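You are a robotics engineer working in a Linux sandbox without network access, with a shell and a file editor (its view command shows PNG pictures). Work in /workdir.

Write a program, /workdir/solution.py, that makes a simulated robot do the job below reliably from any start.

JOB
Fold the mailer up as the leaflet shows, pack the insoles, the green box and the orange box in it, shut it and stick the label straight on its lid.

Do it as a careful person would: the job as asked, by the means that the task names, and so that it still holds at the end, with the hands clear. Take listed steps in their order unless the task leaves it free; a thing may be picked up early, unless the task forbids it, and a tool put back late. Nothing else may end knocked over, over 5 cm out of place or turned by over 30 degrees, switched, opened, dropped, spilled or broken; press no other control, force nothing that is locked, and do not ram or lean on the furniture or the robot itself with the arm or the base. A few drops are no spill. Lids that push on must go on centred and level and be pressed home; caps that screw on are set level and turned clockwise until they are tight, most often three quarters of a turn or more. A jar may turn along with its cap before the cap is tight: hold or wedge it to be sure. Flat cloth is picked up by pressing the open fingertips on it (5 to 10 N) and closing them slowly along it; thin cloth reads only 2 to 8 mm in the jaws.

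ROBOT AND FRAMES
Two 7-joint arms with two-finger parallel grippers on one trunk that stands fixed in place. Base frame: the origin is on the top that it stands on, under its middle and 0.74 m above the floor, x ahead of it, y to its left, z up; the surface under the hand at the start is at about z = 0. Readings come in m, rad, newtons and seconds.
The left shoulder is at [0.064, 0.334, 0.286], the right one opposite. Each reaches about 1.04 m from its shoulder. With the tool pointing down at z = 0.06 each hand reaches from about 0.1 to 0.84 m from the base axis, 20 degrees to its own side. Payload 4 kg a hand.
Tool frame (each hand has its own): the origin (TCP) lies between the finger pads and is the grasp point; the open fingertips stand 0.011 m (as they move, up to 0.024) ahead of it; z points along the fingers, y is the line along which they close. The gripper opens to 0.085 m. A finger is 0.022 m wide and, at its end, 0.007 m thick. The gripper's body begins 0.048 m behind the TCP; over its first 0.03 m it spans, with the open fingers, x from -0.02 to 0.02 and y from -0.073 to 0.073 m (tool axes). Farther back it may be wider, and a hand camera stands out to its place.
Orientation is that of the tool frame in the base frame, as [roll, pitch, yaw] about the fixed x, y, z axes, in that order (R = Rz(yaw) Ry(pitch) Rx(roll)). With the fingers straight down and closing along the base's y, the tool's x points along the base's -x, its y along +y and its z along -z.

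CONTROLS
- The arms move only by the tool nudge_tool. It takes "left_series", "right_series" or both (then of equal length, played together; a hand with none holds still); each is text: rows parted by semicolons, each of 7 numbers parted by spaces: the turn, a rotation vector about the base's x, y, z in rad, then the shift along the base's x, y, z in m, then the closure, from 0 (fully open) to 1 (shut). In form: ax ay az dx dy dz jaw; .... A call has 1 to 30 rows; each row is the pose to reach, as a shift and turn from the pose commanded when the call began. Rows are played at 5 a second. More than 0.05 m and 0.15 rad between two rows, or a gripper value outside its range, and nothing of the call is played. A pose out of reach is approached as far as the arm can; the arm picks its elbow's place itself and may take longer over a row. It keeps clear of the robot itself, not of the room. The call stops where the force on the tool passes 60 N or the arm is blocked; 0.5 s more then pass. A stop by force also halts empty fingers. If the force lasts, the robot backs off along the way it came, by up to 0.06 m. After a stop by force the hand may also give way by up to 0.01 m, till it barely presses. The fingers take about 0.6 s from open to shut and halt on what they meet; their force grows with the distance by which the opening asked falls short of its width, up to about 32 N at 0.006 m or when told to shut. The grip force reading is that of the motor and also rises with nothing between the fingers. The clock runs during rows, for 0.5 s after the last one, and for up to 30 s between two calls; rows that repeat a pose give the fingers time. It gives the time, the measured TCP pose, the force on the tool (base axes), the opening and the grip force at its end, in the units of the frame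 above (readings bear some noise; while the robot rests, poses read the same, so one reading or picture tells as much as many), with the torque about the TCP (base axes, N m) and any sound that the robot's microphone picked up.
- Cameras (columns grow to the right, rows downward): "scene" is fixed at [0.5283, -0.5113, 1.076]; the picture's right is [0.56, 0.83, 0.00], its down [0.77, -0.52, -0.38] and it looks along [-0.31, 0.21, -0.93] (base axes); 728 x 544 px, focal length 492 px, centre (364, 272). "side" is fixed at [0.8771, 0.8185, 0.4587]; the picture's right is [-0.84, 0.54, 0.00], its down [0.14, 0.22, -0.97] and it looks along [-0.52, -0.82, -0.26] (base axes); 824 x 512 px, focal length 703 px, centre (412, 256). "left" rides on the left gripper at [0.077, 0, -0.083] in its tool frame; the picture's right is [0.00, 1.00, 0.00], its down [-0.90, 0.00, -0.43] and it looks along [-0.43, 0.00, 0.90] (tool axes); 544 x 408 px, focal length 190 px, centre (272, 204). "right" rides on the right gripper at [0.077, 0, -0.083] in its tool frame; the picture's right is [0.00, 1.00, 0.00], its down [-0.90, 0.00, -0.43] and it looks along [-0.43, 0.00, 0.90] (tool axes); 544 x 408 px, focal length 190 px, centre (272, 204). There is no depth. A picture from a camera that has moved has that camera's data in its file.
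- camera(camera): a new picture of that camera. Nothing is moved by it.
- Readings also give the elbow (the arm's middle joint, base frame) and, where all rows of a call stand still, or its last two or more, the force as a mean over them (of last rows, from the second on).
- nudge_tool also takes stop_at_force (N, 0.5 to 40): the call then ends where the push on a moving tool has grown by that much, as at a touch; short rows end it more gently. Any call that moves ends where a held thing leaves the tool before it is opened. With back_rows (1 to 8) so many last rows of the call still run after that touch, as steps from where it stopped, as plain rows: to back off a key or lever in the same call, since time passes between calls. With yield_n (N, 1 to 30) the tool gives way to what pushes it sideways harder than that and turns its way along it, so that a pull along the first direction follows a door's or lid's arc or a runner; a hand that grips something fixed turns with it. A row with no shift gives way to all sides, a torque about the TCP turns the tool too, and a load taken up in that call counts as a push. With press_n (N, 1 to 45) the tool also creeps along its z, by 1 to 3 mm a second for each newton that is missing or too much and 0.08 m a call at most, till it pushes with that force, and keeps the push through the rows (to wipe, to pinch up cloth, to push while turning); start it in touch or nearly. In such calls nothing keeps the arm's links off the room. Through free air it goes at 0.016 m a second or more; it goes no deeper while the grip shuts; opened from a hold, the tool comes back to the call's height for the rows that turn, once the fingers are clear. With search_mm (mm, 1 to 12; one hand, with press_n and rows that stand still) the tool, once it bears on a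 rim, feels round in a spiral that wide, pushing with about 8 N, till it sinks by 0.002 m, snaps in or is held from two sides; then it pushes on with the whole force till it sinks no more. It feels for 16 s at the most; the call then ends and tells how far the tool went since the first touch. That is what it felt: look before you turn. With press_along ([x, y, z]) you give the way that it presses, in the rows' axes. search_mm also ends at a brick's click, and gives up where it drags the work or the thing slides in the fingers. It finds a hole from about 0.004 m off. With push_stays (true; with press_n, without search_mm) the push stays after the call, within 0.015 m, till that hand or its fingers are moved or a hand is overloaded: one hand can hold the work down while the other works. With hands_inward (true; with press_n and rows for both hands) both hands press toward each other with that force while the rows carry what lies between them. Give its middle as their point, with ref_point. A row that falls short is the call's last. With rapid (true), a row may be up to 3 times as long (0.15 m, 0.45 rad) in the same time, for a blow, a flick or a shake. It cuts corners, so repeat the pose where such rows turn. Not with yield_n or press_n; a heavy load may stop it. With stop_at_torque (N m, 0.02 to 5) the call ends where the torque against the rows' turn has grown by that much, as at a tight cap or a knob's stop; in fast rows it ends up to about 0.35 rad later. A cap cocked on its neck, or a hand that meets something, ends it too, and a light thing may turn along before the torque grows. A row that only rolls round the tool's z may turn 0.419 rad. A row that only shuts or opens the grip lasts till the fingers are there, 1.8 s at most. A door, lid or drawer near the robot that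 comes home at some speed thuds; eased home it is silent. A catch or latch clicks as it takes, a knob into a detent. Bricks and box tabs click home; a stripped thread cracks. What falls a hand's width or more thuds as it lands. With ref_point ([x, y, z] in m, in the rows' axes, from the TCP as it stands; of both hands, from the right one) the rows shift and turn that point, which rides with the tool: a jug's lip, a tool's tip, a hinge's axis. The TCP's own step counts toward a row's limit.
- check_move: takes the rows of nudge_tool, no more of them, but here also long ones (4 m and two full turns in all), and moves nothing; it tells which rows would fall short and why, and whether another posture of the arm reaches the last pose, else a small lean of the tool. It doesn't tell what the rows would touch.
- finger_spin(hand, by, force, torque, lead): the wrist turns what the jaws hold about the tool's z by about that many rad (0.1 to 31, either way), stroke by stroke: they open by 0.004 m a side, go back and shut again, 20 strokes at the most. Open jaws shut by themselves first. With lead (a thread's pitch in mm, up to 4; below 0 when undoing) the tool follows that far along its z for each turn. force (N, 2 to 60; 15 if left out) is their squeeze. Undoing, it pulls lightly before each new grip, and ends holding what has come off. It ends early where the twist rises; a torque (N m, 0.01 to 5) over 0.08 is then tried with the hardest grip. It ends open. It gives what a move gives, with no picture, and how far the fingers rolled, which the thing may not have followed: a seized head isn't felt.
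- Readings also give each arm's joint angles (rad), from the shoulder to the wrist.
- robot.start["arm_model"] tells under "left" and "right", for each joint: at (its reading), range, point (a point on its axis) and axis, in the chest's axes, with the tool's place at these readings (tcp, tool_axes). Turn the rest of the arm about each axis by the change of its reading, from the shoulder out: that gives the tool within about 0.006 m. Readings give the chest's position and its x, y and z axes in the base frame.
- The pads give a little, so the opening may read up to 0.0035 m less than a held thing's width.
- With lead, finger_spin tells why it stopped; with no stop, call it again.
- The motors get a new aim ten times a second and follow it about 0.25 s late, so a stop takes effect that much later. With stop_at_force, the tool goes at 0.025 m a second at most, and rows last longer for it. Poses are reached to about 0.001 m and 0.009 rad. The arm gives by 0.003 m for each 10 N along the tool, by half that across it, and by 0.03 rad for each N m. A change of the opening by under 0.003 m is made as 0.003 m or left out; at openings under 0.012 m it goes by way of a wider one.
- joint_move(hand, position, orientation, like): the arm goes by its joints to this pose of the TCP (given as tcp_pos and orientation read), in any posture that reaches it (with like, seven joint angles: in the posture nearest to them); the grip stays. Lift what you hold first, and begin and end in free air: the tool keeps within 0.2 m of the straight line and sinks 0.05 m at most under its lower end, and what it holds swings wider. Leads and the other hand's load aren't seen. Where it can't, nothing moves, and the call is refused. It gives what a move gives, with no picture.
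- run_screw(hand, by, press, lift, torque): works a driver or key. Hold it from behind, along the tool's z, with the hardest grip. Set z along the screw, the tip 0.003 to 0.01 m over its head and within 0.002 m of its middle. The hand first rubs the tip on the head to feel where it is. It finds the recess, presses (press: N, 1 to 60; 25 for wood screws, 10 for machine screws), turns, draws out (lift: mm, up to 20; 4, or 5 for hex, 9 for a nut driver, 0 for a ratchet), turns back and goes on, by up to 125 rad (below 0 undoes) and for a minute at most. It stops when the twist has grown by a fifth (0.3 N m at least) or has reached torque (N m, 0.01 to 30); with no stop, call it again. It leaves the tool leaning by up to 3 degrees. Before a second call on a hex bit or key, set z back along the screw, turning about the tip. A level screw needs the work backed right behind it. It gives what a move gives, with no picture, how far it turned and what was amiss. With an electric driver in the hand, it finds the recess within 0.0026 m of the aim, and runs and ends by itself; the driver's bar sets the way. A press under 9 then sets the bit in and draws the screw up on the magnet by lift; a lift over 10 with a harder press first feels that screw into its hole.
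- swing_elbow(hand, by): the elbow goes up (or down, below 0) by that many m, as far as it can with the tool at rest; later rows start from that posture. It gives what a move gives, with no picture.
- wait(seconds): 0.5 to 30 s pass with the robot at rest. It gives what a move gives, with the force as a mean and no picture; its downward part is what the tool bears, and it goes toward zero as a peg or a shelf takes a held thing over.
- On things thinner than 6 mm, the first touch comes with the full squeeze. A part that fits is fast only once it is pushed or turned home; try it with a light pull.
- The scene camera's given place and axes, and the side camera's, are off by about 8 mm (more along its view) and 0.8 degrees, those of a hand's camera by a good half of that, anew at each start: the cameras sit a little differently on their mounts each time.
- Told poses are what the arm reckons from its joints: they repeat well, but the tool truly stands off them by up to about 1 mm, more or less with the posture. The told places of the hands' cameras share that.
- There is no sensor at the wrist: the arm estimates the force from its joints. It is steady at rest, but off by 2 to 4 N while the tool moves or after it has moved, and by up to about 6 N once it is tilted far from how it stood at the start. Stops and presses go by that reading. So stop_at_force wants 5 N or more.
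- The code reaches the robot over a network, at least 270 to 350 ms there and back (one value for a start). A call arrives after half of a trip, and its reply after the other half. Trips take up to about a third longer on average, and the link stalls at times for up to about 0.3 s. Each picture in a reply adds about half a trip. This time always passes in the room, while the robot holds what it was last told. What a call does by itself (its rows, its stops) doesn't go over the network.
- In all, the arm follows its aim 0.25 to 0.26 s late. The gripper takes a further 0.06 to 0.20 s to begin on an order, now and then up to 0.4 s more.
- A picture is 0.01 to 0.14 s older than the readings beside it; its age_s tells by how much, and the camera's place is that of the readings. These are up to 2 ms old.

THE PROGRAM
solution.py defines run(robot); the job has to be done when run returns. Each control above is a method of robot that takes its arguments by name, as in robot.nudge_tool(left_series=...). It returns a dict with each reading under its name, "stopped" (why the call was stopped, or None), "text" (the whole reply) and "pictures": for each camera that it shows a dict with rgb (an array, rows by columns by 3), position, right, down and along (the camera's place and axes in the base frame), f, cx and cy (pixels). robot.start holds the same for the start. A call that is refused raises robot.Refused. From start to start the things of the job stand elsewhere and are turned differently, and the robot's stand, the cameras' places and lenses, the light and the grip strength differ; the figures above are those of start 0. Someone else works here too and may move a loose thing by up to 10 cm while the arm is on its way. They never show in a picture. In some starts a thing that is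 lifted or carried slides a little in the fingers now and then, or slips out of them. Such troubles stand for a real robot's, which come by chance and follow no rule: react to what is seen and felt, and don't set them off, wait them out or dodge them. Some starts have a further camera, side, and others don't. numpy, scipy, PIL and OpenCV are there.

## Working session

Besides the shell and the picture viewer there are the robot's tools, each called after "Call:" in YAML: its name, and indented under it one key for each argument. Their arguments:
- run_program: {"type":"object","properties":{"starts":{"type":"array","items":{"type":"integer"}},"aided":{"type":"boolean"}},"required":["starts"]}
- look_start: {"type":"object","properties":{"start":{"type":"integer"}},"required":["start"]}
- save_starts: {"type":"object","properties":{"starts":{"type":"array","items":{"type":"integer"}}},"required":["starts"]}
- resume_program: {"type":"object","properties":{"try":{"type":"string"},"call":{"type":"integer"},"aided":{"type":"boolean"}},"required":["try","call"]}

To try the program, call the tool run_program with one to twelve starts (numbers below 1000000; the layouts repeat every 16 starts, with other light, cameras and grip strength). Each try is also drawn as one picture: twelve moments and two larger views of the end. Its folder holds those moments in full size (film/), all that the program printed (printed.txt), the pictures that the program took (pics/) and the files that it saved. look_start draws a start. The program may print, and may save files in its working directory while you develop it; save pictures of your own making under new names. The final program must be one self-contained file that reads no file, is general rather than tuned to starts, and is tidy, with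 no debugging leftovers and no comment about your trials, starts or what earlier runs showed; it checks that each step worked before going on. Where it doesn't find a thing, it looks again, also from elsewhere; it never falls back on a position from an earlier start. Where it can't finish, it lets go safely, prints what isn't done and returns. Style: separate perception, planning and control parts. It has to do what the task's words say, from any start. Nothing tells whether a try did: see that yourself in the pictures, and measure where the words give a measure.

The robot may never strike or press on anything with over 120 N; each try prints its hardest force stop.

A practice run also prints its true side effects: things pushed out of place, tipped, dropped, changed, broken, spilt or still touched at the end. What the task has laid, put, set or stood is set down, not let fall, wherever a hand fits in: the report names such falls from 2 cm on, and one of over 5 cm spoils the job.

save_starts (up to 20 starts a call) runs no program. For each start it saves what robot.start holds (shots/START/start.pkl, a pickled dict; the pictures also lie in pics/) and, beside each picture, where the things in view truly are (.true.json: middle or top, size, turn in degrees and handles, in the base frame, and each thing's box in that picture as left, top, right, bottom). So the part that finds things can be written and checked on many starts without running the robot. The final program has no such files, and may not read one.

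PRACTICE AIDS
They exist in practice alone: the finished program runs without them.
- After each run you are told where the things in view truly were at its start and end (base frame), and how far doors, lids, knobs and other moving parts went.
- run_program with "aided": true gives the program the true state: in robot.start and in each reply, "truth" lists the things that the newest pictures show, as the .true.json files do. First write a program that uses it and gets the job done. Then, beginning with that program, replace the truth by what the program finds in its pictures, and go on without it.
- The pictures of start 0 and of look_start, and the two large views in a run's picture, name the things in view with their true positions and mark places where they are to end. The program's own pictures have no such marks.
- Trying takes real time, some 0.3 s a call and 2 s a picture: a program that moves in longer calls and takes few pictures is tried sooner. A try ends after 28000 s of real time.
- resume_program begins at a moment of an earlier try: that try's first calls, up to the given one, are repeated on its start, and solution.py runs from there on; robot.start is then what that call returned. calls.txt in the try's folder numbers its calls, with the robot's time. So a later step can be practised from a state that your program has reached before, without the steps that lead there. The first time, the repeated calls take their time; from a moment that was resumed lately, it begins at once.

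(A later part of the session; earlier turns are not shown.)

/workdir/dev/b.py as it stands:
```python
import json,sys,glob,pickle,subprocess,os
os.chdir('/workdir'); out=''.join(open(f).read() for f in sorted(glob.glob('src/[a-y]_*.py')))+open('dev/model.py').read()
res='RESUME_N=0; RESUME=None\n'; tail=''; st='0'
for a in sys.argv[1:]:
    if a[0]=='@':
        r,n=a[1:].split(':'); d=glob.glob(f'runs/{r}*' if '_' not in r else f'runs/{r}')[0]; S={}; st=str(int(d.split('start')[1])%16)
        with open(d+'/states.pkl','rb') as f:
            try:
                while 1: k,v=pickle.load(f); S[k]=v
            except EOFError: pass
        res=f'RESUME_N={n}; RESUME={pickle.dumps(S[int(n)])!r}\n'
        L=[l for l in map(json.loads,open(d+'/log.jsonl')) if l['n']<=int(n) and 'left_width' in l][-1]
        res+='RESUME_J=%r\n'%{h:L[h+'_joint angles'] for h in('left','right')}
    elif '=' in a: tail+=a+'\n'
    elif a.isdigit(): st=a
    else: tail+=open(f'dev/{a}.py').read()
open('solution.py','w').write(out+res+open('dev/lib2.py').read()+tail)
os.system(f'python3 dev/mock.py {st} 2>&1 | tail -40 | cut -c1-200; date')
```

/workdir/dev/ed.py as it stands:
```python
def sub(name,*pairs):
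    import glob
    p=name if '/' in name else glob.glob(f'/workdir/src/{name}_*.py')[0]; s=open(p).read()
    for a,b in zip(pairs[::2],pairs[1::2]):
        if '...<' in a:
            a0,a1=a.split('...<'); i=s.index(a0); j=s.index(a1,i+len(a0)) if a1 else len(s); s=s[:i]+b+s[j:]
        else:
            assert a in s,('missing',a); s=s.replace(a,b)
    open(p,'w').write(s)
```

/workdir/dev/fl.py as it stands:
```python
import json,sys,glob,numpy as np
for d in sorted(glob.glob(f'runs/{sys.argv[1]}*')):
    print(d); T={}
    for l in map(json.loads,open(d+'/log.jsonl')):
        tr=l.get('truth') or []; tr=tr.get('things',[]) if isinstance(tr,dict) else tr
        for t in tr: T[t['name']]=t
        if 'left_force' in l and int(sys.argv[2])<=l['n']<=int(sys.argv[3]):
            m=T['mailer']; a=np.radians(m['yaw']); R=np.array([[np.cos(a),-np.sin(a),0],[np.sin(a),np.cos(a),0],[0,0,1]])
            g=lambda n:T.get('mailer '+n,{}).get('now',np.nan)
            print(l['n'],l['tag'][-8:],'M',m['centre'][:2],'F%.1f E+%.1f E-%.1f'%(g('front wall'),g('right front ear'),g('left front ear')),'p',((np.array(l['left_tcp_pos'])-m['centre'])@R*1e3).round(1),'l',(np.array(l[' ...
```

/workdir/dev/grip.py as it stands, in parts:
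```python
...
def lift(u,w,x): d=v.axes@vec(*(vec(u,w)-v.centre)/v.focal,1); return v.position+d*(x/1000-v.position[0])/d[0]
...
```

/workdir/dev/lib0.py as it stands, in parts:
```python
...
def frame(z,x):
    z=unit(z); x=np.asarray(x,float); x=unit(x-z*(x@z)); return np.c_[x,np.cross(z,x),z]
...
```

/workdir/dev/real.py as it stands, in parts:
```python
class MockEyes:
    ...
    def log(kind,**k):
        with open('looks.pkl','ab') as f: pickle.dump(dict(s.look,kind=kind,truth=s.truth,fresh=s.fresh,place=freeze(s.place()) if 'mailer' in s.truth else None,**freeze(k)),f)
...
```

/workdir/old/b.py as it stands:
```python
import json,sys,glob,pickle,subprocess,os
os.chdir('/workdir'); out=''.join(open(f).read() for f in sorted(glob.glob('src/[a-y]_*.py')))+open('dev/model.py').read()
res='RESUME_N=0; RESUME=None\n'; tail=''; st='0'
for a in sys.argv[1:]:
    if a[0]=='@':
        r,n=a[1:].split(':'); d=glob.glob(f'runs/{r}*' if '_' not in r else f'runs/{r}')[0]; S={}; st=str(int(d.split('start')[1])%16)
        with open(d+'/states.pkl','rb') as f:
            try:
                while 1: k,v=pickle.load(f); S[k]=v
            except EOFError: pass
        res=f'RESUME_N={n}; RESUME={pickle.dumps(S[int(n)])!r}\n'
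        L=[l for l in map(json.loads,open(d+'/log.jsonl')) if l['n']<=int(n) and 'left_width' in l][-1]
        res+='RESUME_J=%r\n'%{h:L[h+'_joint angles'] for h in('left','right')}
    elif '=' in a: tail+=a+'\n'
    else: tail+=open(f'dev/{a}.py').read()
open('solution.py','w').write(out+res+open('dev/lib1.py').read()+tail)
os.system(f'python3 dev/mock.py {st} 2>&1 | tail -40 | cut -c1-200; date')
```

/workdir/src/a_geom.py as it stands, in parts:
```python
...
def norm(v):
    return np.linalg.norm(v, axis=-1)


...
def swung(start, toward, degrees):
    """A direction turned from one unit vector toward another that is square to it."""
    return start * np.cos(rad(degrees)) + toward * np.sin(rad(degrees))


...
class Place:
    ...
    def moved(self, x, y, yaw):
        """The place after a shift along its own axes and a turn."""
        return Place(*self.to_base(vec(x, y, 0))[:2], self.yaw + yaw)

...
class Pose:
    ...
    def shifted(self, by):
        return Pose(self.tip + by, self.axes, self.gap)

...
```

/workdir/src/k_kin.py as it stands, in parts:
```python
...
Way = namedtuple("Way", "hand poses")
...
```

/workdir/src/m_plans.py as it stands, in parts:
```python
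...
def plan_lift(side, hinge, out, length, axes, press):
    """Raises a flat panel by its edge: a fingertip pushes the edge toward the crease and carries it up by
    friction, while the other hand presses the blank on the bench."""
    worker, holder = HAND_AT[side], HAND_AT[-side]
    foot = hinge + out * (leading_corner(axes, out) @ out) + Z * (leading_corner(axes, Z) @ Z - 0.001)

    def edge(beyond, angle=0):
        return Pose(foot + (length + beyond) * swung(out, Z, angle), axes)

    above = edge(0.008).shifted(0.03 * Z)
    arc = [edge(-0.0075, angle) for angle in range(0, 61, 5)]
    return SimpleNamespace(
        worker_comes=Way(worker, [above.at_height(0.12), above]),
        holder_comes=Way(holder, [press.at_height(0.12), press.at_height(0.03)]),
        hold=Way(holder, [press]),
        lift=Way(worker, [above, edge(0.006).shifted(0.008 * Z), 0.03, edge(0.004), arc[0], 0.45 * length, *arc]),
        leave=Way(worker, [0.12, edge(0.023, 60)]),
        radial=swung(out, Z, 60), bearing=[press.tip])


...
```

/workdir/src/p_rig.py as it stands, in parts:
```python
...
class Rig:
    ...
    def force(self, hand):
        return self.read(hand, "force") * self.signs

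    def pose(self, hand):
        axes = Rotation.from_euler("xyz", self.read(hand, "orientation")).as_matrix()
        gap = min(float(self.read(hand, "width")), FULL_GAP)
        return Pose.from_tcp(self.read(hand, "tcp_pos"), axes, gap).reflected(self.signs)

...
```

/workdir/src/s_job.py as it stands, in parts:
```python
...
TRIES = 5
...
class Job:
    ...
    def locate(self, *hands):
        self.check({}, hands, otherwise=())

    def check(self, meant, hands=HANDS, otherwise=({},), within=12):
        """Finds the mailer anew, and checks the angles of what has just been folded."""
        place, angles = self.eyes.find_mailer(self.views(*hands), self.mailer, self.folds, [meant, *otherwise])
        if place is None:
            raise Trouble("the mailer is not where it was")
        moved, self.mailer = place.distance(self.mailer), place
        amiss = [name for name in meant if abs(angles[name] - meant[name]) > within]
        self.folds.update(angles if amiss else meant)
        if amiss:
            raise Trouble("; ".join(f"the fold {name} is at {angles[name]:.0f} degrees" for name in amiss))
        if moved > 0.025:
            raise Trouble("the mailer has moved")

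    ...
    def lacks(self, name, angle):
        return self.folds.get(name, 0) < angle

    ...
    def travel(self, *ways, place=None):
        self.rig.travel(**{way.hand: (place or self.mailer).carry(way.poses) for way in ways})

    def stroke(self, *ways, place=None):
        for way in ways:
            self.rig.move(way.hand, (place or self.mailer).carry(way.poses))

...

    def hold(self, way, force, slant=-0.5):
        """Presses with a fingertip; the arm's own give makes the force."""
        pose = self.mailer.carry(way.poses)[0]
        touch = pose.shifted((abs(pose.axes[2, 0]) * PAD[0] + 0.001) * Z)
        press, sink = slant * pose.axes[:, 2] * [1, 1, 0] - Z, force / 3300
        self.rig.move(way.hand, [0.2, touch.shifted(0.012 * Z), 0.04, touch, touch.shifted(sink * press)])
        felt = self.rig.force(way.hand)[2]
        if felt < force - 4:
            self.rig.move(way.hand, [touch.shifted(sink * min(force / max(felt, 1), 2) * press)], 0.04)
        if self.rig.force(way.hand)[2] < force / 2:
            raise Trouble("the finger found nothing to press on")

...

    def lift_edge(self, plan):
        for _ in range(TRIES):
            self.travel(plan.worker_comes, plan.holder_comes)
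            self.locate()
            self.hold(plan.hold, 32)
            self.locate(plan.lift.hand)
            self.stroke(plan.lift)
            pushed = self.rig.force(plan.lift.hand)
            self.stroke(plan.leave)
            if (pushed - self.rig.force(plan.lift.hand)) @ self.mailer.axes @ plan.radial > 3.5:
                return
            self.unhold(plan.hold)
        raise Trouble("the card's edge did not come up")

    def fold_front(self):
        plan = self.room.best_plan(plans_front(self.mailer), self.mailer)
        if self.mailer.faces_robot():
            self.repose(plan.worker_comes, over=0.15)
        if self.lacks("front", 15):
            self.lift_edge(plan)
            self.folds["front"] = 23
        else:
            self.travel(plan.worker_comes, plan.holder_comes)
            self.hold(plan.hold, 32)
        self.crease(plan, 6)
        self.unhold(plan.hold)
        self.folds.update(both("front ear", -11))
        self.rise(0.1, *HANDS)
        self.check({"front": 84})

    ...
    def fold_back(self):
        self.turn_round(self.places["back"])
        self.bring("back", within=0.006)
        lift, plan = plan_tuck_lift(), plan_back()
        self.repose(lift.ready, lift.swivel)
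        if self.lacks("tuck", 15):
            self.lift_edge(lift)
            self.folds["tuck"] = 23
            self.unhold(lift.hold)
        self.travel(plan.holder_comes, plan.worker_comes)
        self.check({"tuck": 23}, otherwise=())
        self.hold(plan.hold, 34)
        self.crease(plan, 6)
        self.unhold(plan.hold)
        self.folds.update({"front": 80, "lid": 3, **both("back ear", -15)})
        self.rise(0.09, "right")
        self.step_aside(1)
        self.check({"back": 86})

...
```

```bash
cd /workdir && cat > dev/lf2.py <<'E'
import json,sys,glob,numpy as np
for d in sorted(sum([glob.glob(f'runs/{r}*') for r in sys.argv[1:]],[])):
    T={}; prev=None; out=[]; k=0; mir=int(d.split('start')[1])%16==8
    for l in map(json.loads,open(d+'/log.jsonl')):
        tr=l.get('truth') or []; tr=tr.get('things',[]) if isinstance(tr,dict) else tr
        for t in tr: T[t['name']]=t
        if 'left_force' not in l or 'mailer' not in T: continue
        m=T['mailer']; g=lambda n:T.get('mailer '+n,{}).get('now',0)
        if l['tag']=='lift_edge:lift':
            a=np.radians(m['yaw']); R=np.array([[np.cos(a),-np.sin(a),0],[np.sin(a),np.cos(a),0],[0,0,1]])
            p,pm,ang=prev; name,o=('F',(0,-1,0)) if ang['F']<40 else ('K',(0,1,0)) if ang['B']<40 else ('+',(1-2*mir,0,0)) if ang['O']<40 else ('-',(2*mir-1,0,0))
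            h=max(('left','right'),key=lambda h:p[h+'_force'][2]); w='left' if h=='right' else 'right'; f=np.array(p[h+'_force'])@R
            out.append('%s h%3.0f,%3.0f,%2.0f w%2.0f s%4.1f'%(name,f@o,f@np.cross(o,(0,0,1)),f[2],np.linalg.norm(l[w+'_force']),-(np.array(m['centre'])-pm)@R@o*1e3))
        prev=l,np.array(m['centre']),dict(F=g('front wall'),B=g('back wall'),O=max(g('right outer wall'),g('left outer wall')))
    print(d[-6:],' | '.join(out))
E
python3 dev/lf2.py 086 087 091
```

```text
800000 F h -1, -1,31 w15 s 0.0 | K h  2,  5,31 w14 s 1.0 | + h  6,  0,34 w15 s 1.0 | - h -1,  0,31 w12 s 0.0
810002 F h -0, -3,30 w16 s 0.0 | K h  5,  5,36 w17 s 0.0 | + h  5, -1,34 w18 s 1.0 | - h -4,  5,29 w16 s-0.2
820004 F h -2, -2,31 w14 s 0.0 | K h  5,  4,34 w15 s 0.0 | + h  5,  0,33 w17 s-0.0 | - h -3,  3,27 w13 s 0.0
830006 F h -2,  2,32 w22 s 0.0 | K h  5, -0,34 w13 s 1.0 | + h  3, -1,32 w17 s 0.9 | - h  0,  1,28 w17 s 0.0
840008 F h  5, -3,33 w20 s 2.2
850009 F h  4, -2,32 w16 s 1.3 | K h  4,  4,33 w17 s 1.1 | + h  4,  1,32 w20 s 1.0 | - h -2, -0,29 w16 s 0.0
860012 F h -3, -1,33 w19 s 0.0 | K h  4,  3,32 w15 s 1.1 | + h  3, -2,30 w16 s 1.0 | - h -1,  3,28 w17 s 1.0
870007 F h -2, -4,34 w17 s 0.0 | K h  4,  4,34 w16 s 1.0 | + h  4, -3,33 w20 s 1.0 | - h  0,  0,31 w15 s 0.0
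880008 F h  4, -1,33 w20 s 1.0 | K h  4, -2,33 w15 s 1.2 | + h  2,  0,34 w16 s 1.0 | - h -3, -2,28 w17 s 0.0
890001 F h -0, -2,30 w15 s 1.0 | K h  4,  3,34 w17 s 1.0 | + h  6, -2,31 w17 s 1.1 | - h -1,  3,30 w15 s 1.0
900003 F h  4, -3,32 w14 s 1.3 | K h  4,  3,34 w16 s 0.0 | + h  4, -0,32 w19 s 1.0 | - h  2,  2,28 w17 s 0.0
910005 F h -0,  1,30 w22 s 2.0 | K h  3,  2,33 w15 s 0.0 | + h  4, -1,32 w18 s 1.0 | - h -3,  1,29 w15 s 0.0
920010 F h -3,  7,32 w20 s 0.4 | K h  4,  2,32 w15 s 1.0 | + h  3, -1,31 w18 s 2.0 | - h -1,  4,30 w16 s 0.0
930011 F h  1,  1,30 w15 s 1.4 | K h  6, -2,30 w16 s 1.0 | + h -1, -1,32 w18 s 1.0 | - h -1,  3,28 w18 s 1.0
940013 F h -5,  3,36 w21 s 0.0 | K h  2,  1,33 w15 s 1.0 | + h  3,  1,30 w15 s 2.0 | - h -0,  5,26 w18 s-0.2
950014 F h -1,  2,29 w17 s 0.3 | K h  4,  6,41 w16 s 0.0 | + h  5, -0,33 w17 s 2.0 | - h -1,  1,28 w14 s 0.7
960015 F h -3, -2,30 w22 s 1.2 | K h  2,  6,34 w17 s 1.0 | + h  8, -1,32 w19 s 1.1 | - h -5,  1,30 w14 s 0.9
240008 F h  3,  1,29 w18 s 2.2 | K h  4, -5,32 w18 s 1.2
260008 F h  2, -1,31 w20 s 1.9 | K h  5, -6,32 w16 s 1.0
270008 F h  4, -3,30 w21 s 1.9 | K h  9, -6,33 w18 s 1.2
280008 F h  5,  0,33 w20 s 1.0 | K h  3, -6,32 w17 s 1.2
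```

```bash
cd /workdir && PYTHONPATH=dev python3 - <<'E'
from ed import *
sub('s','''    def hold(self, way, force, slant=-0.5):
        """Presses with a fingertip; the arm's own give makes the force."""
''','''    def hold(self, way, force, slant=-0.5, pull=(0, 0, 0)):
        """Presses with a fingertip; the arm's own give makes the force.
        As it sinks, it goes by slant the way the fingers point, and by pull in the mailer's frame."""
''','''        press, sink = slant * pose.axes[:, 2] * [1, 1, 0] - Z, force / 3300
''','''        press, sink = slant * pose.axes[:, 2] * [1, 1, 0] + self.mailer.axes @ pull - Z, force / 3300
''','''    def lift_edge(self, plan):
        for _ in range(TRIES):
''','''    def lift_edge(self, plan):
        """The holding finger pulls against the lifting one, which pushes farther if the edge has slipped off it."""
        for farther in (0, 0.001, 0.002, 0.002, 0):
''','''            self.hold(plan.hold, 32)
            self.locate(plan.lift.hand)
            self.stroke(plan.lift)
''','''            self.hold(plan.hold, 32, pull=0.25 * plan.out)
            self.locate(plan.lift.hand)
            self.stroke(plan.lift, place=self.mailer.moved(*(-farther * plan.out)))
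''','''@ self.mailer.axes @ plan.radial > 3.5''','''@ self.mailer.axes @ plan.radial > 3.5''')
sub('m','''radial=swung(out, Z, 60), bearing''','''out=out, radial=swung(out, Z, 60), bearing''')
E
grep -n "def moved" -A4 src/a_geom.py; python3 dev/b.py real 8 TO=0 | tail -3
```

```text
95:    def moved(self, x, y, yaw):
96-        """The place after a shift along its own axes and a turn."""
97-        return Place(*self.to_base(vec(x, y, 0))[:2], self.yaw + yaw)
98-
99-    def distance(self, other, period=2 * np.pi):
[31] t55 M(103,165,-75) 
mock ok, t 55
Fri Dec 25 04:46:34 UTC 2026
```

Call:
run_program:
  starts: [320008,340008]
  aided: true

```text
start 320008: the program ran to its end; ended at 119 s after 32 calls; force stops 0; side effects: none; picture: runs/094_start320008/film.png
truly, at the start (base frame, m): mailer middle [0.103, 0.165, 0.002], turned -75.0 degrees; insoles middle [0.259, 0.509, 0.017], turned -102.0 degrees; mailer inside top [0.107, 0.166, 0.003], turned -75.0 degrees; green box middle [0.18, 0.526, 0.017], turned -102.0 degrees; orange box middle [0.097, 0.544, 0.017], turned -102.0 degrees; label middle [0.152, -0.126, 0.075], turned -65.0 degrees; mailer leaflet middle [0.482, 0.157, 0.133], turned -100.0 degrees; mailer right lid wing middle [0.282, 0.105, 0.002], turned to 0.0 degrees (shut 90.0, open 0.0); work t-shirt middle [0.353, 0.832, 0.048], its own corners (two of the hem, then the upper outer ends) [[0.361, 0.738, 0.008], [0.334, 0.842, 0.006], [0.482, 0.751, 0.016], [0.293, 0.763, 0.005]], the middle of its top edge [0.385, 0.942, 0.008], 12% lying open; label feeder middle [0.197, -0.105, 0.038], turned -65.0 degrees; mailer right back ear middle [0.207, 0.078, 0.002], turned to 0.0 degrees (shut 90.0, open 0.0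); mailer tuck flap middle [0.327, 0.225, 0.002], turned to -0.0 degrees (shut 90.0, open 0.0); mailer lid middle [0.255, 0.206, 0.002], turned to -0.0 degrees (shut 90.0, open 0.0); laundry tub middle [0.375, 0.84, 0.043], turned 0.0 degrees; goods board middle [0.185, 0.525, 0.005], turned -102.0 degrees; mailer right inner wall middle [0.153, -0.019, 0.002], turned to -0.0 degrees (shut 90.0, open 0.0)
truly, at the end (base frame, m): mailer middle [0.102, 0.165, 0.002], turned -75.0 degrees; insoles middle [0.259, 0.509, 0.017], turned -102.0 degrees; mailer inside top [0.106, 0.166, 0.003], turned -75.0 degrees; green box middle [0.18, 0.526, 0.017], turned -102.0 degrees; orange box middle [0.097, 0.544, 0.017], turned -102.0 degrees; label middle [0.152, -0.126, 0.075], turned -65.0 degrees; mailer front wall middle [0.055, 0.152, 0.032], turned to 91.4 degrees (shut 90.0, open 0.0); mailer left front ear middle [0.015, 0.253, 0.031], turned to -33.0 degrees (shut 90.0, open 0.0); mailer back wall middle [0.178, 0.186, 0.002], turned to -0.0 degrees (shut 90.0, open 0.0); mailer right front ear middle [0.072, 0.045, 0.031], turned to -33.0 degrees (shut 90.0, open 0.0); mailer right outer wall middle [0.135, 0.045, 0.002], turned to 0.1 degrees (shut 90.0, open 0.0); mailer right back ear middle [0.206, 0.078, 0.002], turned to 0.1 degrees (shut 90.0, open 0.0); mailer right wall top middle [0.144, 0.012, 0.002], turned to -0.0 degrees (shut 90.0, open 0.0); mailer lid middle [0.254, 0.206, 0.002], turned to -0.0 degrees (shut 90.0, open 0.0); mailer right lid wing middle [0.281, 0.106, 0.002], turned to 0.0 degrees (shut 90.0, open 0.0); mailer left outer wall middle [0.069, 0.284, 0.002], turned to 0.0 degrees (shut 90.0, open 0.0)
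truly, parts that move: mailer right lid wing turns from 90 (shut) to 0 (open) degrees: 0 at the start, 0 to 0 on the way, 0 at the end; mailer right back ear turns from 90 (shut) to 0 (open) degrees: 0 at the start, 0 to 0.1 on the way, 0.1 at the end; mailer tuck flap turns from 90 (shut) to 0 (open) degrees: -0 at the start, -0 to -0 on the way, -0 at the end; mailer lid turns from 90 (shut) to 0 (open) degrees: -0 at the start, -0 to -0 on the way, -0 at the end; mailer right inner wall turns from 90 (shut) to 0 (open) degrees: -0 at the start, -0 to -0 on the way, -0 at the end; mailer left lid wing turns from 90 (shut) to 0 (open) degrees: 0 at the start, 0 to 0 on the way, 0 at the end; mailer left back ear turns from 90 (shut) to 0 (open) degrees: 0 at the start, 0 to 0 on the way, 0 at the end; mailer right wall top turns from 90 (shut) to 0 (open) degrees: -0 at the start, -0 to -0 on the way, -0 at the end
0:32 dict_values(['244,-181,77', '281,-180,86', '291,-310,127', '291,-310,127', '255,-120,103', '255,-120,103', '280,-183,88', '255,-160,108', '249,-150,106', '234,-261,88', '222,-151,113', '386,-173,-80'])
[32] t117 M(102,165,-75) F91 Ef+-33 Ef--33
minsup 0.49 maxerr [0.7 0.1 0.2]

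start 340008: the program ran to its end; ended at 508 s after 112 calls; force stops 0; side effects: none; picture: runs/094_start340008/film.png
truly, at the start (base frame, m): mailer middle [0.103, 0.165, 0.002], turned -75.0 degrees; insoles middle [0.259, 0.51, 0.017], turned -102.0 degrees; mailer inside top [0.107, 0.166, 0.003], turned -75.0 degrees; green box middle [0.18, 0.527, 0.017], turned -102.0 degrees; orange box middle [0.097, 0.544, 0.017], turned -102.0 degrees; label middle [0.152, -0.126, 0.075], turned -65.0 degrees; mailer leaflet middle [0.481, 0.157, 0.133], turned -100.0 degrees; mailer right lid wing middle [0.282, 0.106, 0.002], turned to 0.0 degrees (shut 90.0, open 0.0); label feeder middle [0.197, -0.105, 0.038], turned -65.0 degrees; mailer right back ear middle [0.207, 0.078, 0.002], turned to 0.0 degrees (shut 90.0, open 0.0); mailer tuck flap middle [0.327, 0.226, 0.002], turned to -0.0 degrees (shut 90.0, open 0.0); mailer right inner wall middle [0.153, -0.019, 0.002], turned to -0.0 degrees (shut 90.0, open 0.0); mailer lid middle [0.255, 0.206, 0.002], turned to -0.0 degrees (shut 90.0, open 0.0); mailer right wall top middle [0.144, 0.013, 0.002], turned to -0.0 degrees (shut 90.0, open 0.0); mailer right outer wall middle [0.135, 0.045, 0.002], turned to -0.0 degrees (shut 90.0, open 0.0); work t-shirt middle [0.352, 0.832, 0.048], its own corners (two of the hem, then the upper outer ends) [[0.361, 0.738, 0.008], [0.333, 0.842, 0.006], [0.481, 0.751, 0.016], [0.293, 0.763, 0.005]], the middle of its top edge [0.385, 0.942, 0.008], 12% lying open
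truly, at the end (base frame, m): mailer middle [0.104, 0.165, 0.002], turned -74.0 degrees; insoles middle [0.259, 0.51, 0.017], turned -102.0 degrees; mailer inside top [0.107, 0.166, 0.003], turned -74.0 degrees; green box middle [0.18, 0.527, 0.017], turned -102.0 degrees; orange box middle [0.097, 0.544, 0.017], turned -102.0 degrees; label middle [0.152, -0.126, 0.075], turned -65.0 degrees; mailer front wall middle [0.031, 0.145, 0.017], turned to 30.7 degrees (shut 90.0, open 0.0); mailer right outer wall middle [0.137, 0.046, 0.002], turned to 0.1 degrees (shut 90.0, open 0.0); mailer right front ear middle [0.062, 0.038, 0.016], turned to -0.4 degrees (shut 90.0, open 0.0); mailer right back ear middle [0.209, 0.079, 0.002], turned to 0.1 degrees (shut 90.0, open 0.0); mailer right wall top middle [0.146, 0.013, 0.002], turned to -0.0 degrees (shut 90.0, open 0.0); mailer back wall middle [0.18, 0.187, 0.002], turned to 0.0 degrees (shut 90.0, open 0.0); mailer right inner wall middle [0.155, -0.019, 0.002], turned to -0.0 degrees (shut 90.0, open 0.0); mailer left front ear middle [0.002, 0.252, 0.016], turned to -0.0 degrees (shut 90.0, open 0.0); mailer right lid wing middle [0.283, 0.107, 0.002], turned to 0.0 degrees (shut 90.0, open 0.0); label feeder middle [0.197, -0.105, 0.038], turned -65.0 degrees
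truly, parts that move: mailer right lid wing turns from 90 (shut) to 0 (open) degrees: 0 at the start, 0 to 0 on the way, 0 at the end; mailer right back ear turns from 90 (shut) to 0 (open) degrees: 0 at the start, 0 to 0.1 on the way, 0.1 at the end; mailer tuck flap turns from 90 (shut) to 0 (open) degrees: -0 at the start, -0 to -0 on the way, -0 at the end; mailer right inner wall turns from 90 (shut) to 0 (open) degrees: -0 at the start, -0 to -0 on the way, -0 at the end; mailer lid turns from 90 (shut) to 0 (open) degrees: -0 at the start, -0 to -0 on the way, -0 at the end; mailer right wall top turns from 90 (shut) to 0 (open) degrees: -0 at the start, -0 to -0 on the way, -0 at the end; mailer right outer wall turns from 90 (shut) to 0 (open) degrees: -0 at the start, -0 to 0.1 on the way, 0.1 at the end; mailer left lid wing turns from 90 (shut) to 0 (open) degrees: 0 at the start, 0 to 0 on the way, -0 at the end
  LOOK 29 lift_edge:worker_comes 0.37:29 0.36:29 err -0.1,0.0,0.1
  LOOK 32 hold:hold 0.31:9 0.31:9
While trying to fold the front wall up: the mailer is not where it was
  LOOK 48 lift_edge:worker_comes 0.39:32 0.39:32 err 0.4,-0.3,0.2
  LOOK 51 hold:hold 0.32:10 0.33:11 err 3.7,3.1,-0.9
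  LOOK 57 lift_edge:worker_comes 0.29:21 0.28:21
While trying to fold the front wall up: the mailer is not where it was
  LOOK 73 lift_edge:worker_comes 0.28:19 0.27:19
While trying to fold the front wall up: the mailer is not where it was
  LOOK 89 lift_edge:worker_comes 0.30:21 0.30:22
While trying to fold the front wall up: the mailer is not where it was
  REFUSED 102 fold_front:worker_comes it found no way there; nothing moved
  LOOK 106 lift_edge:worker_comes 0.29:21 0.29:21
While trying to fold the front wall up: the mailer is not where it was
GAVE UP
dict_values(['245,-177,78', '278,-180,86', '291,-310,127', '291,-310,127', '255,-120,103', '255,-120,102', '280,-179,88', '255,-160,109', '245,-152,107', '242,-254,90', '219,-156,113', '386,-174,-80'])
[112] t508 M(104,165,-74) F31
minsup 0.28 maxerr [3.7 3.1 0.9]
```

```bash
cd /workdir; python3 dev/fl.py 094 21 57 | grep -v -E "let_go|attempt|_station"; python3 - <<'E'
import json
for s in ('094_start340008','094_start320008','091_start280008'):
  for l in map(json.loads,open(f'runs/{s}/log.jsonl')):
    if l['n'] in (18,24,25,26,52,53) and 'left_force' in l: print(s[-6:],l['n'],l['t'],l['left_joint angles'],l['left_elbow'],l['right_elbow'],[x[:150] for x in l['text'].split('\n') if ':' not in x[:22]])
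E
```

```text
runs/094_start320008
21 old:hold M [0.103, 0.165] F0.0 E+0.0 E--0.0 p [  22.8 -130.    52.2] l [ 1.  1. -0.] r [ 1.  3. 17.] 
22 old:hold M [0.103, 0.165] F0.0 E+0.0 E--0.0 p [  22.8 -130.    52.2] l [ 1.  1. -0.] r [ 2.  4. 34.] 
24 dge:lift M [0.104, 0.165] F54.9 E+0.0 E-0.0 p [ 21.6 -96.1  72. ] l [ -4. -15.  15.] r [ 2.  5. 34.] [ 1.87  0.34 -0.04  2.51  0.3   0.37  0.7 ]
25 ge:leave M [0.104, 0.165] F23.9 E+0.0 E-0.0 p [  20.7 -105.6   94.1] l [ 1.  0. -0.] r [ 2.  5. 34.] 
26 ase:bend M [0.104, 0.165] F146.0 E+-22.3 E--25.5 p [-27.6 -34.1  41.2] l [ 3. -6. 30.] r [ 2.  5. 34.] 
27 crease M [0.104, 0.165] F157.0 E+-64.9 E--64.9 p [-27.8 -31.6  36.5] l [ 2.  0. 15.] r [ 2.  4. 34.] 
28 se:relax M [0.104, 0.165] F91.5 E+-33.0 E--33.0 p [ -63.  -146.7  115.7] l [-0. -0. -1.] r [ 2.  4. 34.] [2.68 0.59 0.07 2.13 0.23 1.13 0.06]
29 old:hold M [0.102, 0.165] F91.4 E+-33.0 E--33.0 p [ -62.1 -144.5  115.6] l [ 0. -0. -1.] r [ 0.  1. -1.] 
30 rise M [0.102, 0.165] F91.4 E+-33.0 E--33.0 p [ -62.1 -144.5  115.6] l [ 0. -0. -1.] r [-0.  1. -0.] 
runs/094_start340008
21 old:hold M [0.103, 0.165] F0.0 E+0.0 E--0.0 p [  21.1 -129.8   52.2] l [ 1.  2. -1.] r [ 2. -2. 21.] 
22 old:hold M [0.103, 0.165] F0.0 E+0.0 E--0.0 p [  21.1 -129.8   52.2] l [ 1.  2. -1.] r [ 2. -1. 30.] 
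24 dge:lift M [0.104, 0.165] F5.3 E+0.0 E-0.0 p [ 21.9 -91.5  68.2] l [ 0.  2. -1.] r [ 2. -0. 30.] [ 1.89  0.36 -0.    2.51  0.31  0.36  0.69]
25 ge:leave M [0.104, 0.165] F5.3 E+0.0 E-0.0 p [  22.1 -106.1   94.6] l [ 0. -0. -1.] r [ 2. -0. 29.] 
26 old:hold M [0.102, 0.165] F5.3 E+0.0 E-0.0 p [  20.8 -104.5   94.5] l [ 0. -0. -1.] r [-0. -2. -0.] 
27 er_comes M [0.102, 0.165] F5.3 E+0.0 E-0.0 p [  20.3 -131.4   52. ] l [ 1.  0. -1.] r [ 0. -1.  1.] 
30 old:hold M [0.102, 0.165] F5.3 E+0.0 E-0.0 p [  20.3 -131.4   52.2] l [ 1.  1. -1.] r [ 1. -1. 18.] 
31 old:hold M [0.102, 0.165] F5.3 E+0.0 E--0.0 p [  20.3 -131.4   52.2] l [ 1.  1. -1.] r [ 1. -1. 34.] 
45 er_comes M [0.102, 0.164] F5.3 E+0.0 E--0.0 p [  20.5 -130.4  291.8] l [2. 2. 1.] r [-1. -0. -1.] 
46 er_comes M [0.102, 0.164] F5.3 E+0.0 E--0.0 p [  19.1 -130.1   52.5] l [0. 1. 1.] r [ 0. -1.  1.] 
49 old:hold M [0.102, 0.164] F5.3 E+0.0 E--0.0 p [  19.1 -130.1   52.5] l [0. 1. 1.] r [-0. -1. 18.] 
50 old:hold M [0.102, 0.164] F5.3 E+0.0 E--0.0 p [  19.1 -130.1   52.5] l [0. 1. 1.] r [ 0.  1. 33.] 
52 dge:lift M [0.103, 0.165] F65.1 E+-1.2 E--0.0 p [ 21.3 -88.4  67.3] l [ 3. -4. -2.] r [ 1.  2. 33.] [ 1.87  0.36 -0.01  2.52  0.3   0.35  0.68]
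53 ge:leave M [0.103, 0.165] F31.6 E+-0.6 E--0.0 p [  20.3 -101.8   94.3] l [1. 1. 1.] r [ 1.  3. 33.] 
54 old:hold M [0.104, 0.165] F31.5 E+-0.4 E--0.0 p [  19.9 -102.6   94. ] l [1. 1. 1.] r [ 1. -1.  0.] 
55 er_comes M [0.104, 0.165] F30.7 E+-0.4 E--0.0 p [  19.6 -129.    52.4] l [ 1. -0. -0.] r [ 1. -1.  0.] 
340008 18 88.5 [2.021, 0.436, 0.005, 2.461, 0.26, 0.328, 0.611] [-0.0129, 0.167, 0.6671] [0.265, -0.1268, 0.5919] ["left joints allow a turn about the tool's z of: [3.491, -1.047]", "right joints allow a turn about the tool's z of: [6.283, -2.094]"]
340008 24 98.2 [1.894, 0.358, -0.005, 2.512, 0.307, 0.356, 0.688] [0.018, 0.189, 0.68] [0.2739, -0.1019, 0.568] ["left joints allow a turn about the tool's z of: [3.491, -4.712]"]
340008 25 99.5 [1.895, 0.276, -0.065, 2.449, 0.248, 0.504, 0.7] [0.0291, 0.2199, 0.691] [0.273, -0.102, 0.5681] ["left joints allow a turn about the tool's z of: [3.491, -0.873]"]
340008 26 101.0 [1.894, 0.276, -0.066, 2.449, 0.246, 0.504, 0.702] [0.0291, 0.2199, 0.691] [0.2631, -0.1091, 0.581] ["right joints allow a turn about the tool's z of: [6.283, -2.094]"]
340008 52 224.3 [1.869, 0.358, -0.01, 2.515, 0.304, 0.347, 0.684] [0.022, 0.1869, 0.6799] [0.278, -0.1029, 0.566] ["left joints allow a turn about the tool's z of: [3.491, -4.363]"]
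340008 53 225.6 [1.873, 0.274, -0.072, 2.454, 0.243, 0.501, 0.695] [0.032, 0.22, 0.6911] [0.278, -0.1029, 0.566] ["left joints allow a turn about the tool's z of: [3.491, -0.873]"]
320008 18 88.8 [2.019, 0.44, 0.0, 2.456, 0.278, 0.335, 0.595] [-0.0132, 0.166, 0.667] [0.264, -0.127, 0.5922] ["left joints allow a turn about the tool's z of: [3.491, -1.047]", "right joints allow a turn about the tool's z of: [6.283, -2.094]"]
320008 24 98.8 [1.866, 0.34, -0.042, 2.508, 0.298, 0.367, 0.698] [0.024, 0.1941, 0.683] [0.275, -0.101, 0.566] ["left joints allow a turn about the tool's z of: [3.491, -4.363]"]
320008 25 100.1 [1.911, 0.271, -0.038, 2.457, 0.225, 0.494, 0.728] [0.028, 0.2222, 0.6911] [0.275, -0.101, 0.566] ["left joints allow a turn about the tool's z of: [3.491, -0.873]"]
320008 26 104.7 [2.581, 0.792, 0.222, 2.443, 0.447, 0.602, 0.012] [-0.1919, 0.1659, 0.58] [0.2742, -0.1011, 0.5659] ["left joints allow a turn about the tool's z of: [1.396, -4.189]"]
280008 18 86.0 [2.025, 0.44, -0.005, 2.461, 0.295, 0.33, 0.572] [-0.0139, 0.167, 0.667] [0.2649, -0.1268, 0.592] ["left joints allow a turn about the tool's z of: [3.491, -1.047]", "right joints allow a turn about the tool's z of: [6.283, -2.094]"]
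280008 24 112.2 [1.89, 0.342, -0.012, 2.505, 0.271, 0.37, 0.728] [0.021, 0.1949, 0.682] [0.2779, -0.103, 0.5661] ["left joints allow a turn about the tool's z of: [3.491, -4.538]"]
280008 25 113.5 [1.904, 0.276, -0.049, 2.456, 0.232, 0.497, 0.721] [0.0279, 0.2211, 0.691] [0.277, -0.103, 0.5661] ["left joints allow a turn about the tool's z of: [3.491, -0.873]"]
280008 26 118.0 [2.567, 0.794, 0.202, 2.438, 0.456, 0.614, 0.003] [-0.19, 0.1621, 0.5801] [0.277, -0.103, 0.5661] ["left joints allow a turn about the tool's z of: [1.396, -4.189]"]
280008 52 218.6 [-0.611, 0.227, 0.009, 2.047, -0.222, 1.246, 0.565] [0.135, 0.389, 0.6958] [0.2929, -0.1111, 0.56] ["right joints allow a turn about the tool's z of: [2.618, -5.585]"]
280008 53 219.7 [-0.609, 0.227, 0.009, 2.047, -0.222, 1.246, 0.565] [0.135, 0.389, 0.6958] [0.278, -0.0819, 0.5471] ["right joints allow a turn about the tool's z of: [2.269, -5.411]"]
```

```bash
cd /workdir && PYTHONPATH=dev python3 - <<'E'
from ed import *
sub('m','''    above = edge(0.008).shifted(0.03 * Z)
    arc = [edge(-0.0075, angle) for angle in range(0, 61, 5)]
''','''    def lift(depth):
        arc = [edge(-np.interp(angle, [30, 60], [depth, 0.0075]), angle) for angle in range(0, 61, 5)]
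        return Way(worker, [above, edge(0.006).shifted(0.008 * Z), 0.03, edge(0.004), arc[0], 0.45 * length, *arc])

    above = edge(0.008).shifted(0.03 * Z)
''','''        lift=Way(worker, [above, edge(0.006).shifted(0.008 * Z), 0.03, edge(0.004), arc[0], 0.45 * length, *arc]),
''','''        lift=lift(0.0075), firm_lift=lift(0.011),
''')
sub('s','''    def lift_edge(self, plan):
        """The holding finger pulls against the lifting one, which pushes farther if the edge has slipped off it."""
        for farther in (0, 0.001, 0.002, 0.002, 0):
            self.travel(plan.worker_comes, plan.holder_comes)
            self.locate()
            self.hold(plan.hold, 32, pull=0.25 * plan.out)
            self.locate(plan.lift.hand)
            self.stroke(plan.lift, place=self.mailer.moved(*(-farther * plan.out)))
''','''    def lift_edge(self, plan, name):
        """Raises a panel a little, unless it is raised, and ends with the other hand still holding the blank.
        An edge that has slipped off the finger may stand at any angle; the next lift is firmer."""
        for _ in range(TRIES):
            touched = name in self.folds
            self.travel(plan.worker_comes, plan.holder_comes)
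            self.check({}, otherwise=[{name: 25}] if touched else [])
            self.hold(plan.hold, 32, pull=0.25 * plan.out)
            if self.folds.get(name, 0) > 15:
                return
            self.locate(plan.lift.hand)
            self.folds.setdefault(name, 0)
            self.stroke(plan.firm_lift if touched else plan.lift)
''','''@ plan.radial > 3.5:
                return''','''@ plan.radial > 3.5:
                self.folds[name] = 23
                return''','''        if self.lacks("front", 15):
            self.lift_edge(plan)
            self.folds["front"] = 23
        else:
            self.travel(plan.worker_comes, plan.holder_comes)
            self.hold(plan.hold, 32)
''','''        self.lift_edge(plan, "front")
''','''            self.lift_edge(lift)
            self.folds["tuck"] = 23
''','''            self.lift_edge(lift, "tuck")
''','''            self.lift_edge(lift)
            self.folds["inner", side] = 23
''','''            self.lift_edge(lift, ("inner", side))
''','''self.folds.update(angles if amiss else meant)''','''self.folds.update(meant if meant and not amiss else angles)''',
'''            if self.folds.get(name, 0) > 15:
''','''            if not self.lacks(name, 15):
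''')
E
cat > dev/t5.py <<'E'
_pl=plan_lift
def plan_lift(*a):
    p=_pl(*a); p.lift=p.firm_lift; return p
E
python3 dev/b.py real t5 @094_start340008:18 FROM=9 TO=0 TRIES=2 'DO="j.lift_edge(j.room.best_plan(plans_front(j.mailer), j.mailer),\"front\"); print(j.folds)"'| tail -3
```

```text
[25] t11 M(103,165,-75) 
mock ok, t 11
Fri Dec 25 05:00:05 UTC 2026
```

Call:
resume_program:
  try: "094_start340008"
  call: 18
  aided: true

```text
start 340008: the program ran to its end; ended at 119 s after 17 calls; force stops 0; side effects: order box is still touched; picture: runs/095_start340008/film.png
truly, at the start (base frame, m): mailer middle [0.103, 0.165, 0.002], turned -75.0 degrees; insoles middle [0.259, 0.51, 0.017], turned -102.0 degrees; mailer inside top [0.107, 0.166, 0.003], turned -75.0 degrees; green box middle [0.18, 0.527, 0.017], turned -102.0 degrees; orange box middle [0.097, 0.544, 0.017], turned -102.0 degrees; label middle [0.152, -0.126, 0.075], turned -65.0 degrees; mailer leaflet middle [0.481, 0.157, 0.133], turned -100.0 degrees; mailer right lid wing middle [0.282, 0.106, 0.002], turned to 0.0 degrees (shut 90.0, open 0.0); label feeder middle [0.197, -0.105, 0.038], turned -65.0 degrees; mailer right back ear middle [0.207, 0.078, 0.002], turned to 0.0 degrees (shut 90.0, open 0.0); mailer tuck flap middle [0.327, 0.226, 0.002], turned to -0.0 degrees (shut 90.0, open 0.0); mailer right inner wall middle [0.153, -0.019, 0.002], turned to -0.0 degrees (shut 90.0, open 0.0); mailer lid middle [0.255, 0.206, 0.002], turned to -0.0 degrees (shut 90.0, open 0.0); mailer right wall top middle [0.144, 0.013, 0.002], turned to -0.0 degrees (shut 90.0, open 0.0); mailer right outer wall middle [0.135, 0.045, 0.002], turned to -0.0 degrees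 (shut 90.0, open 0.0); work t-shirt middle [0.352, 0.832, 0.048], its own corners (two of the hem, then the upper outer ends) [[0.361, 0.738, 0.008], [0.333, 0.842, 0.006], [0.481, 0.751, 0.016], [0.293, 0.763, 0.005]], the middle of its top edge [0.385, 0.942, 0.008], 12% lying open
truly, at the end (base frame, m): mailer middle [0.104, 0.165, 0.002], turned -74.0 degrees; insoles middle [0.259, 0.51, 0.017], turned -102.0 degrees; mailer inside top [0.108, 0.166, 0.003], turned -74.0 degrees; green box middle [0.18, 0.527, 0.017], turned -102.0 degrees; orange box middle [0.097, 0.544, 0.017], turned -102.0 degrees; label middle [0.152, -0.126, 0.075], turned -65.0 degrees; mailer back wall middle [0.181, 0.187, 0.002], turned to 0.2 degrees (shut 90.0, open 0.0); mailer front wall middle [0.03, 0.145, 0.013], turned to 23.1 degrees (shut 90.0, open 0.0); mailer right back ear middle [0.209, 0.079, 0.002], turned to 0.4 degrees (shut 90.0, open 0.0); mailer right outer wall middle [0.138, 0.046, 0.002], turned to 0.2 degrees (shut 90.0, open 0.0); mailer right front ear middle [0.062, 0.038, 0.013], turned to 0.2 degrees (shut 90.0, open 0.0); mailer right wall top middle [0.147, 0.013, 0.002], turned to -0.1 degrees (shut 90.0, open 0.0); mailer lid middle [0.256, 0.208, 0.002], turned to -0.0 degrees (shut 90.0, open 0.0); mailer right lid wing middle [0.284, 0.107, 0.002], turned to -0.0 degrees (shut 90.0, open 0.0); mailer left back ear middle [0.149, 0.294, 0.002], turned to 0.2 degrees (shut 90.0, open 0.0); mailer left front ear middle [0.001, 0.252, 0.013], turned to 0.2 degrees (shut 90.0, open 0.0)
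truly, parts that move: mailer right lid wing turns from 90 (shut) to 0 (open) degrees: 0 at the start, 0 to 0 on the way, -0 at the end; mailer right back ear turns from 90 (shut) to 0 (open) degrees: 0 at the start, 0 to 0.4 on the way, 0.4 at the end; mailer tuck flap turns from 90 (shut) to 0 (open) degrees: -0 at the start, -0 to -0 on the way, -0 at the end; mailer right inner wall turns from 90 (shut) to 0 (open) degrees: -0 at the start, -0 to -0 on the way, -0 at the end; mailer lid turns from 90 (shut) to 0 (open) degrees: -0 at the start, -0.2 to -0 on the way, -0 at the end; mailer right wall top turns from 90 (shut) to 0 (open) degrees: -0 at the start, -0.1 to -0 on the way, -0.1 at the end; mailer right outer wall turns from 90 (shut) to 0 (open) degrees: -0 at the start, -0 to 0.2 on the way, 0.2 at the end; mailer left lid wing turns from 90 (shut) to 0 (open) degrees: 0 at the start, 0 to 0 on the way, 0 at the end
{'front': 23}
dict_values(['245,-177,78', '277,-180,86', '291,-310,127', '291,-310,127', '255,-120,103', '255,-120,102', '279,-183,88', '255,-160,109', '252,-158,107', '242,-254,90', '219,-156,113', '386,-174,-80'])
[35] t119 M(104,165,-74) F23
minsup 0.51 maxerr [0.5 0.6 0.1]
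```

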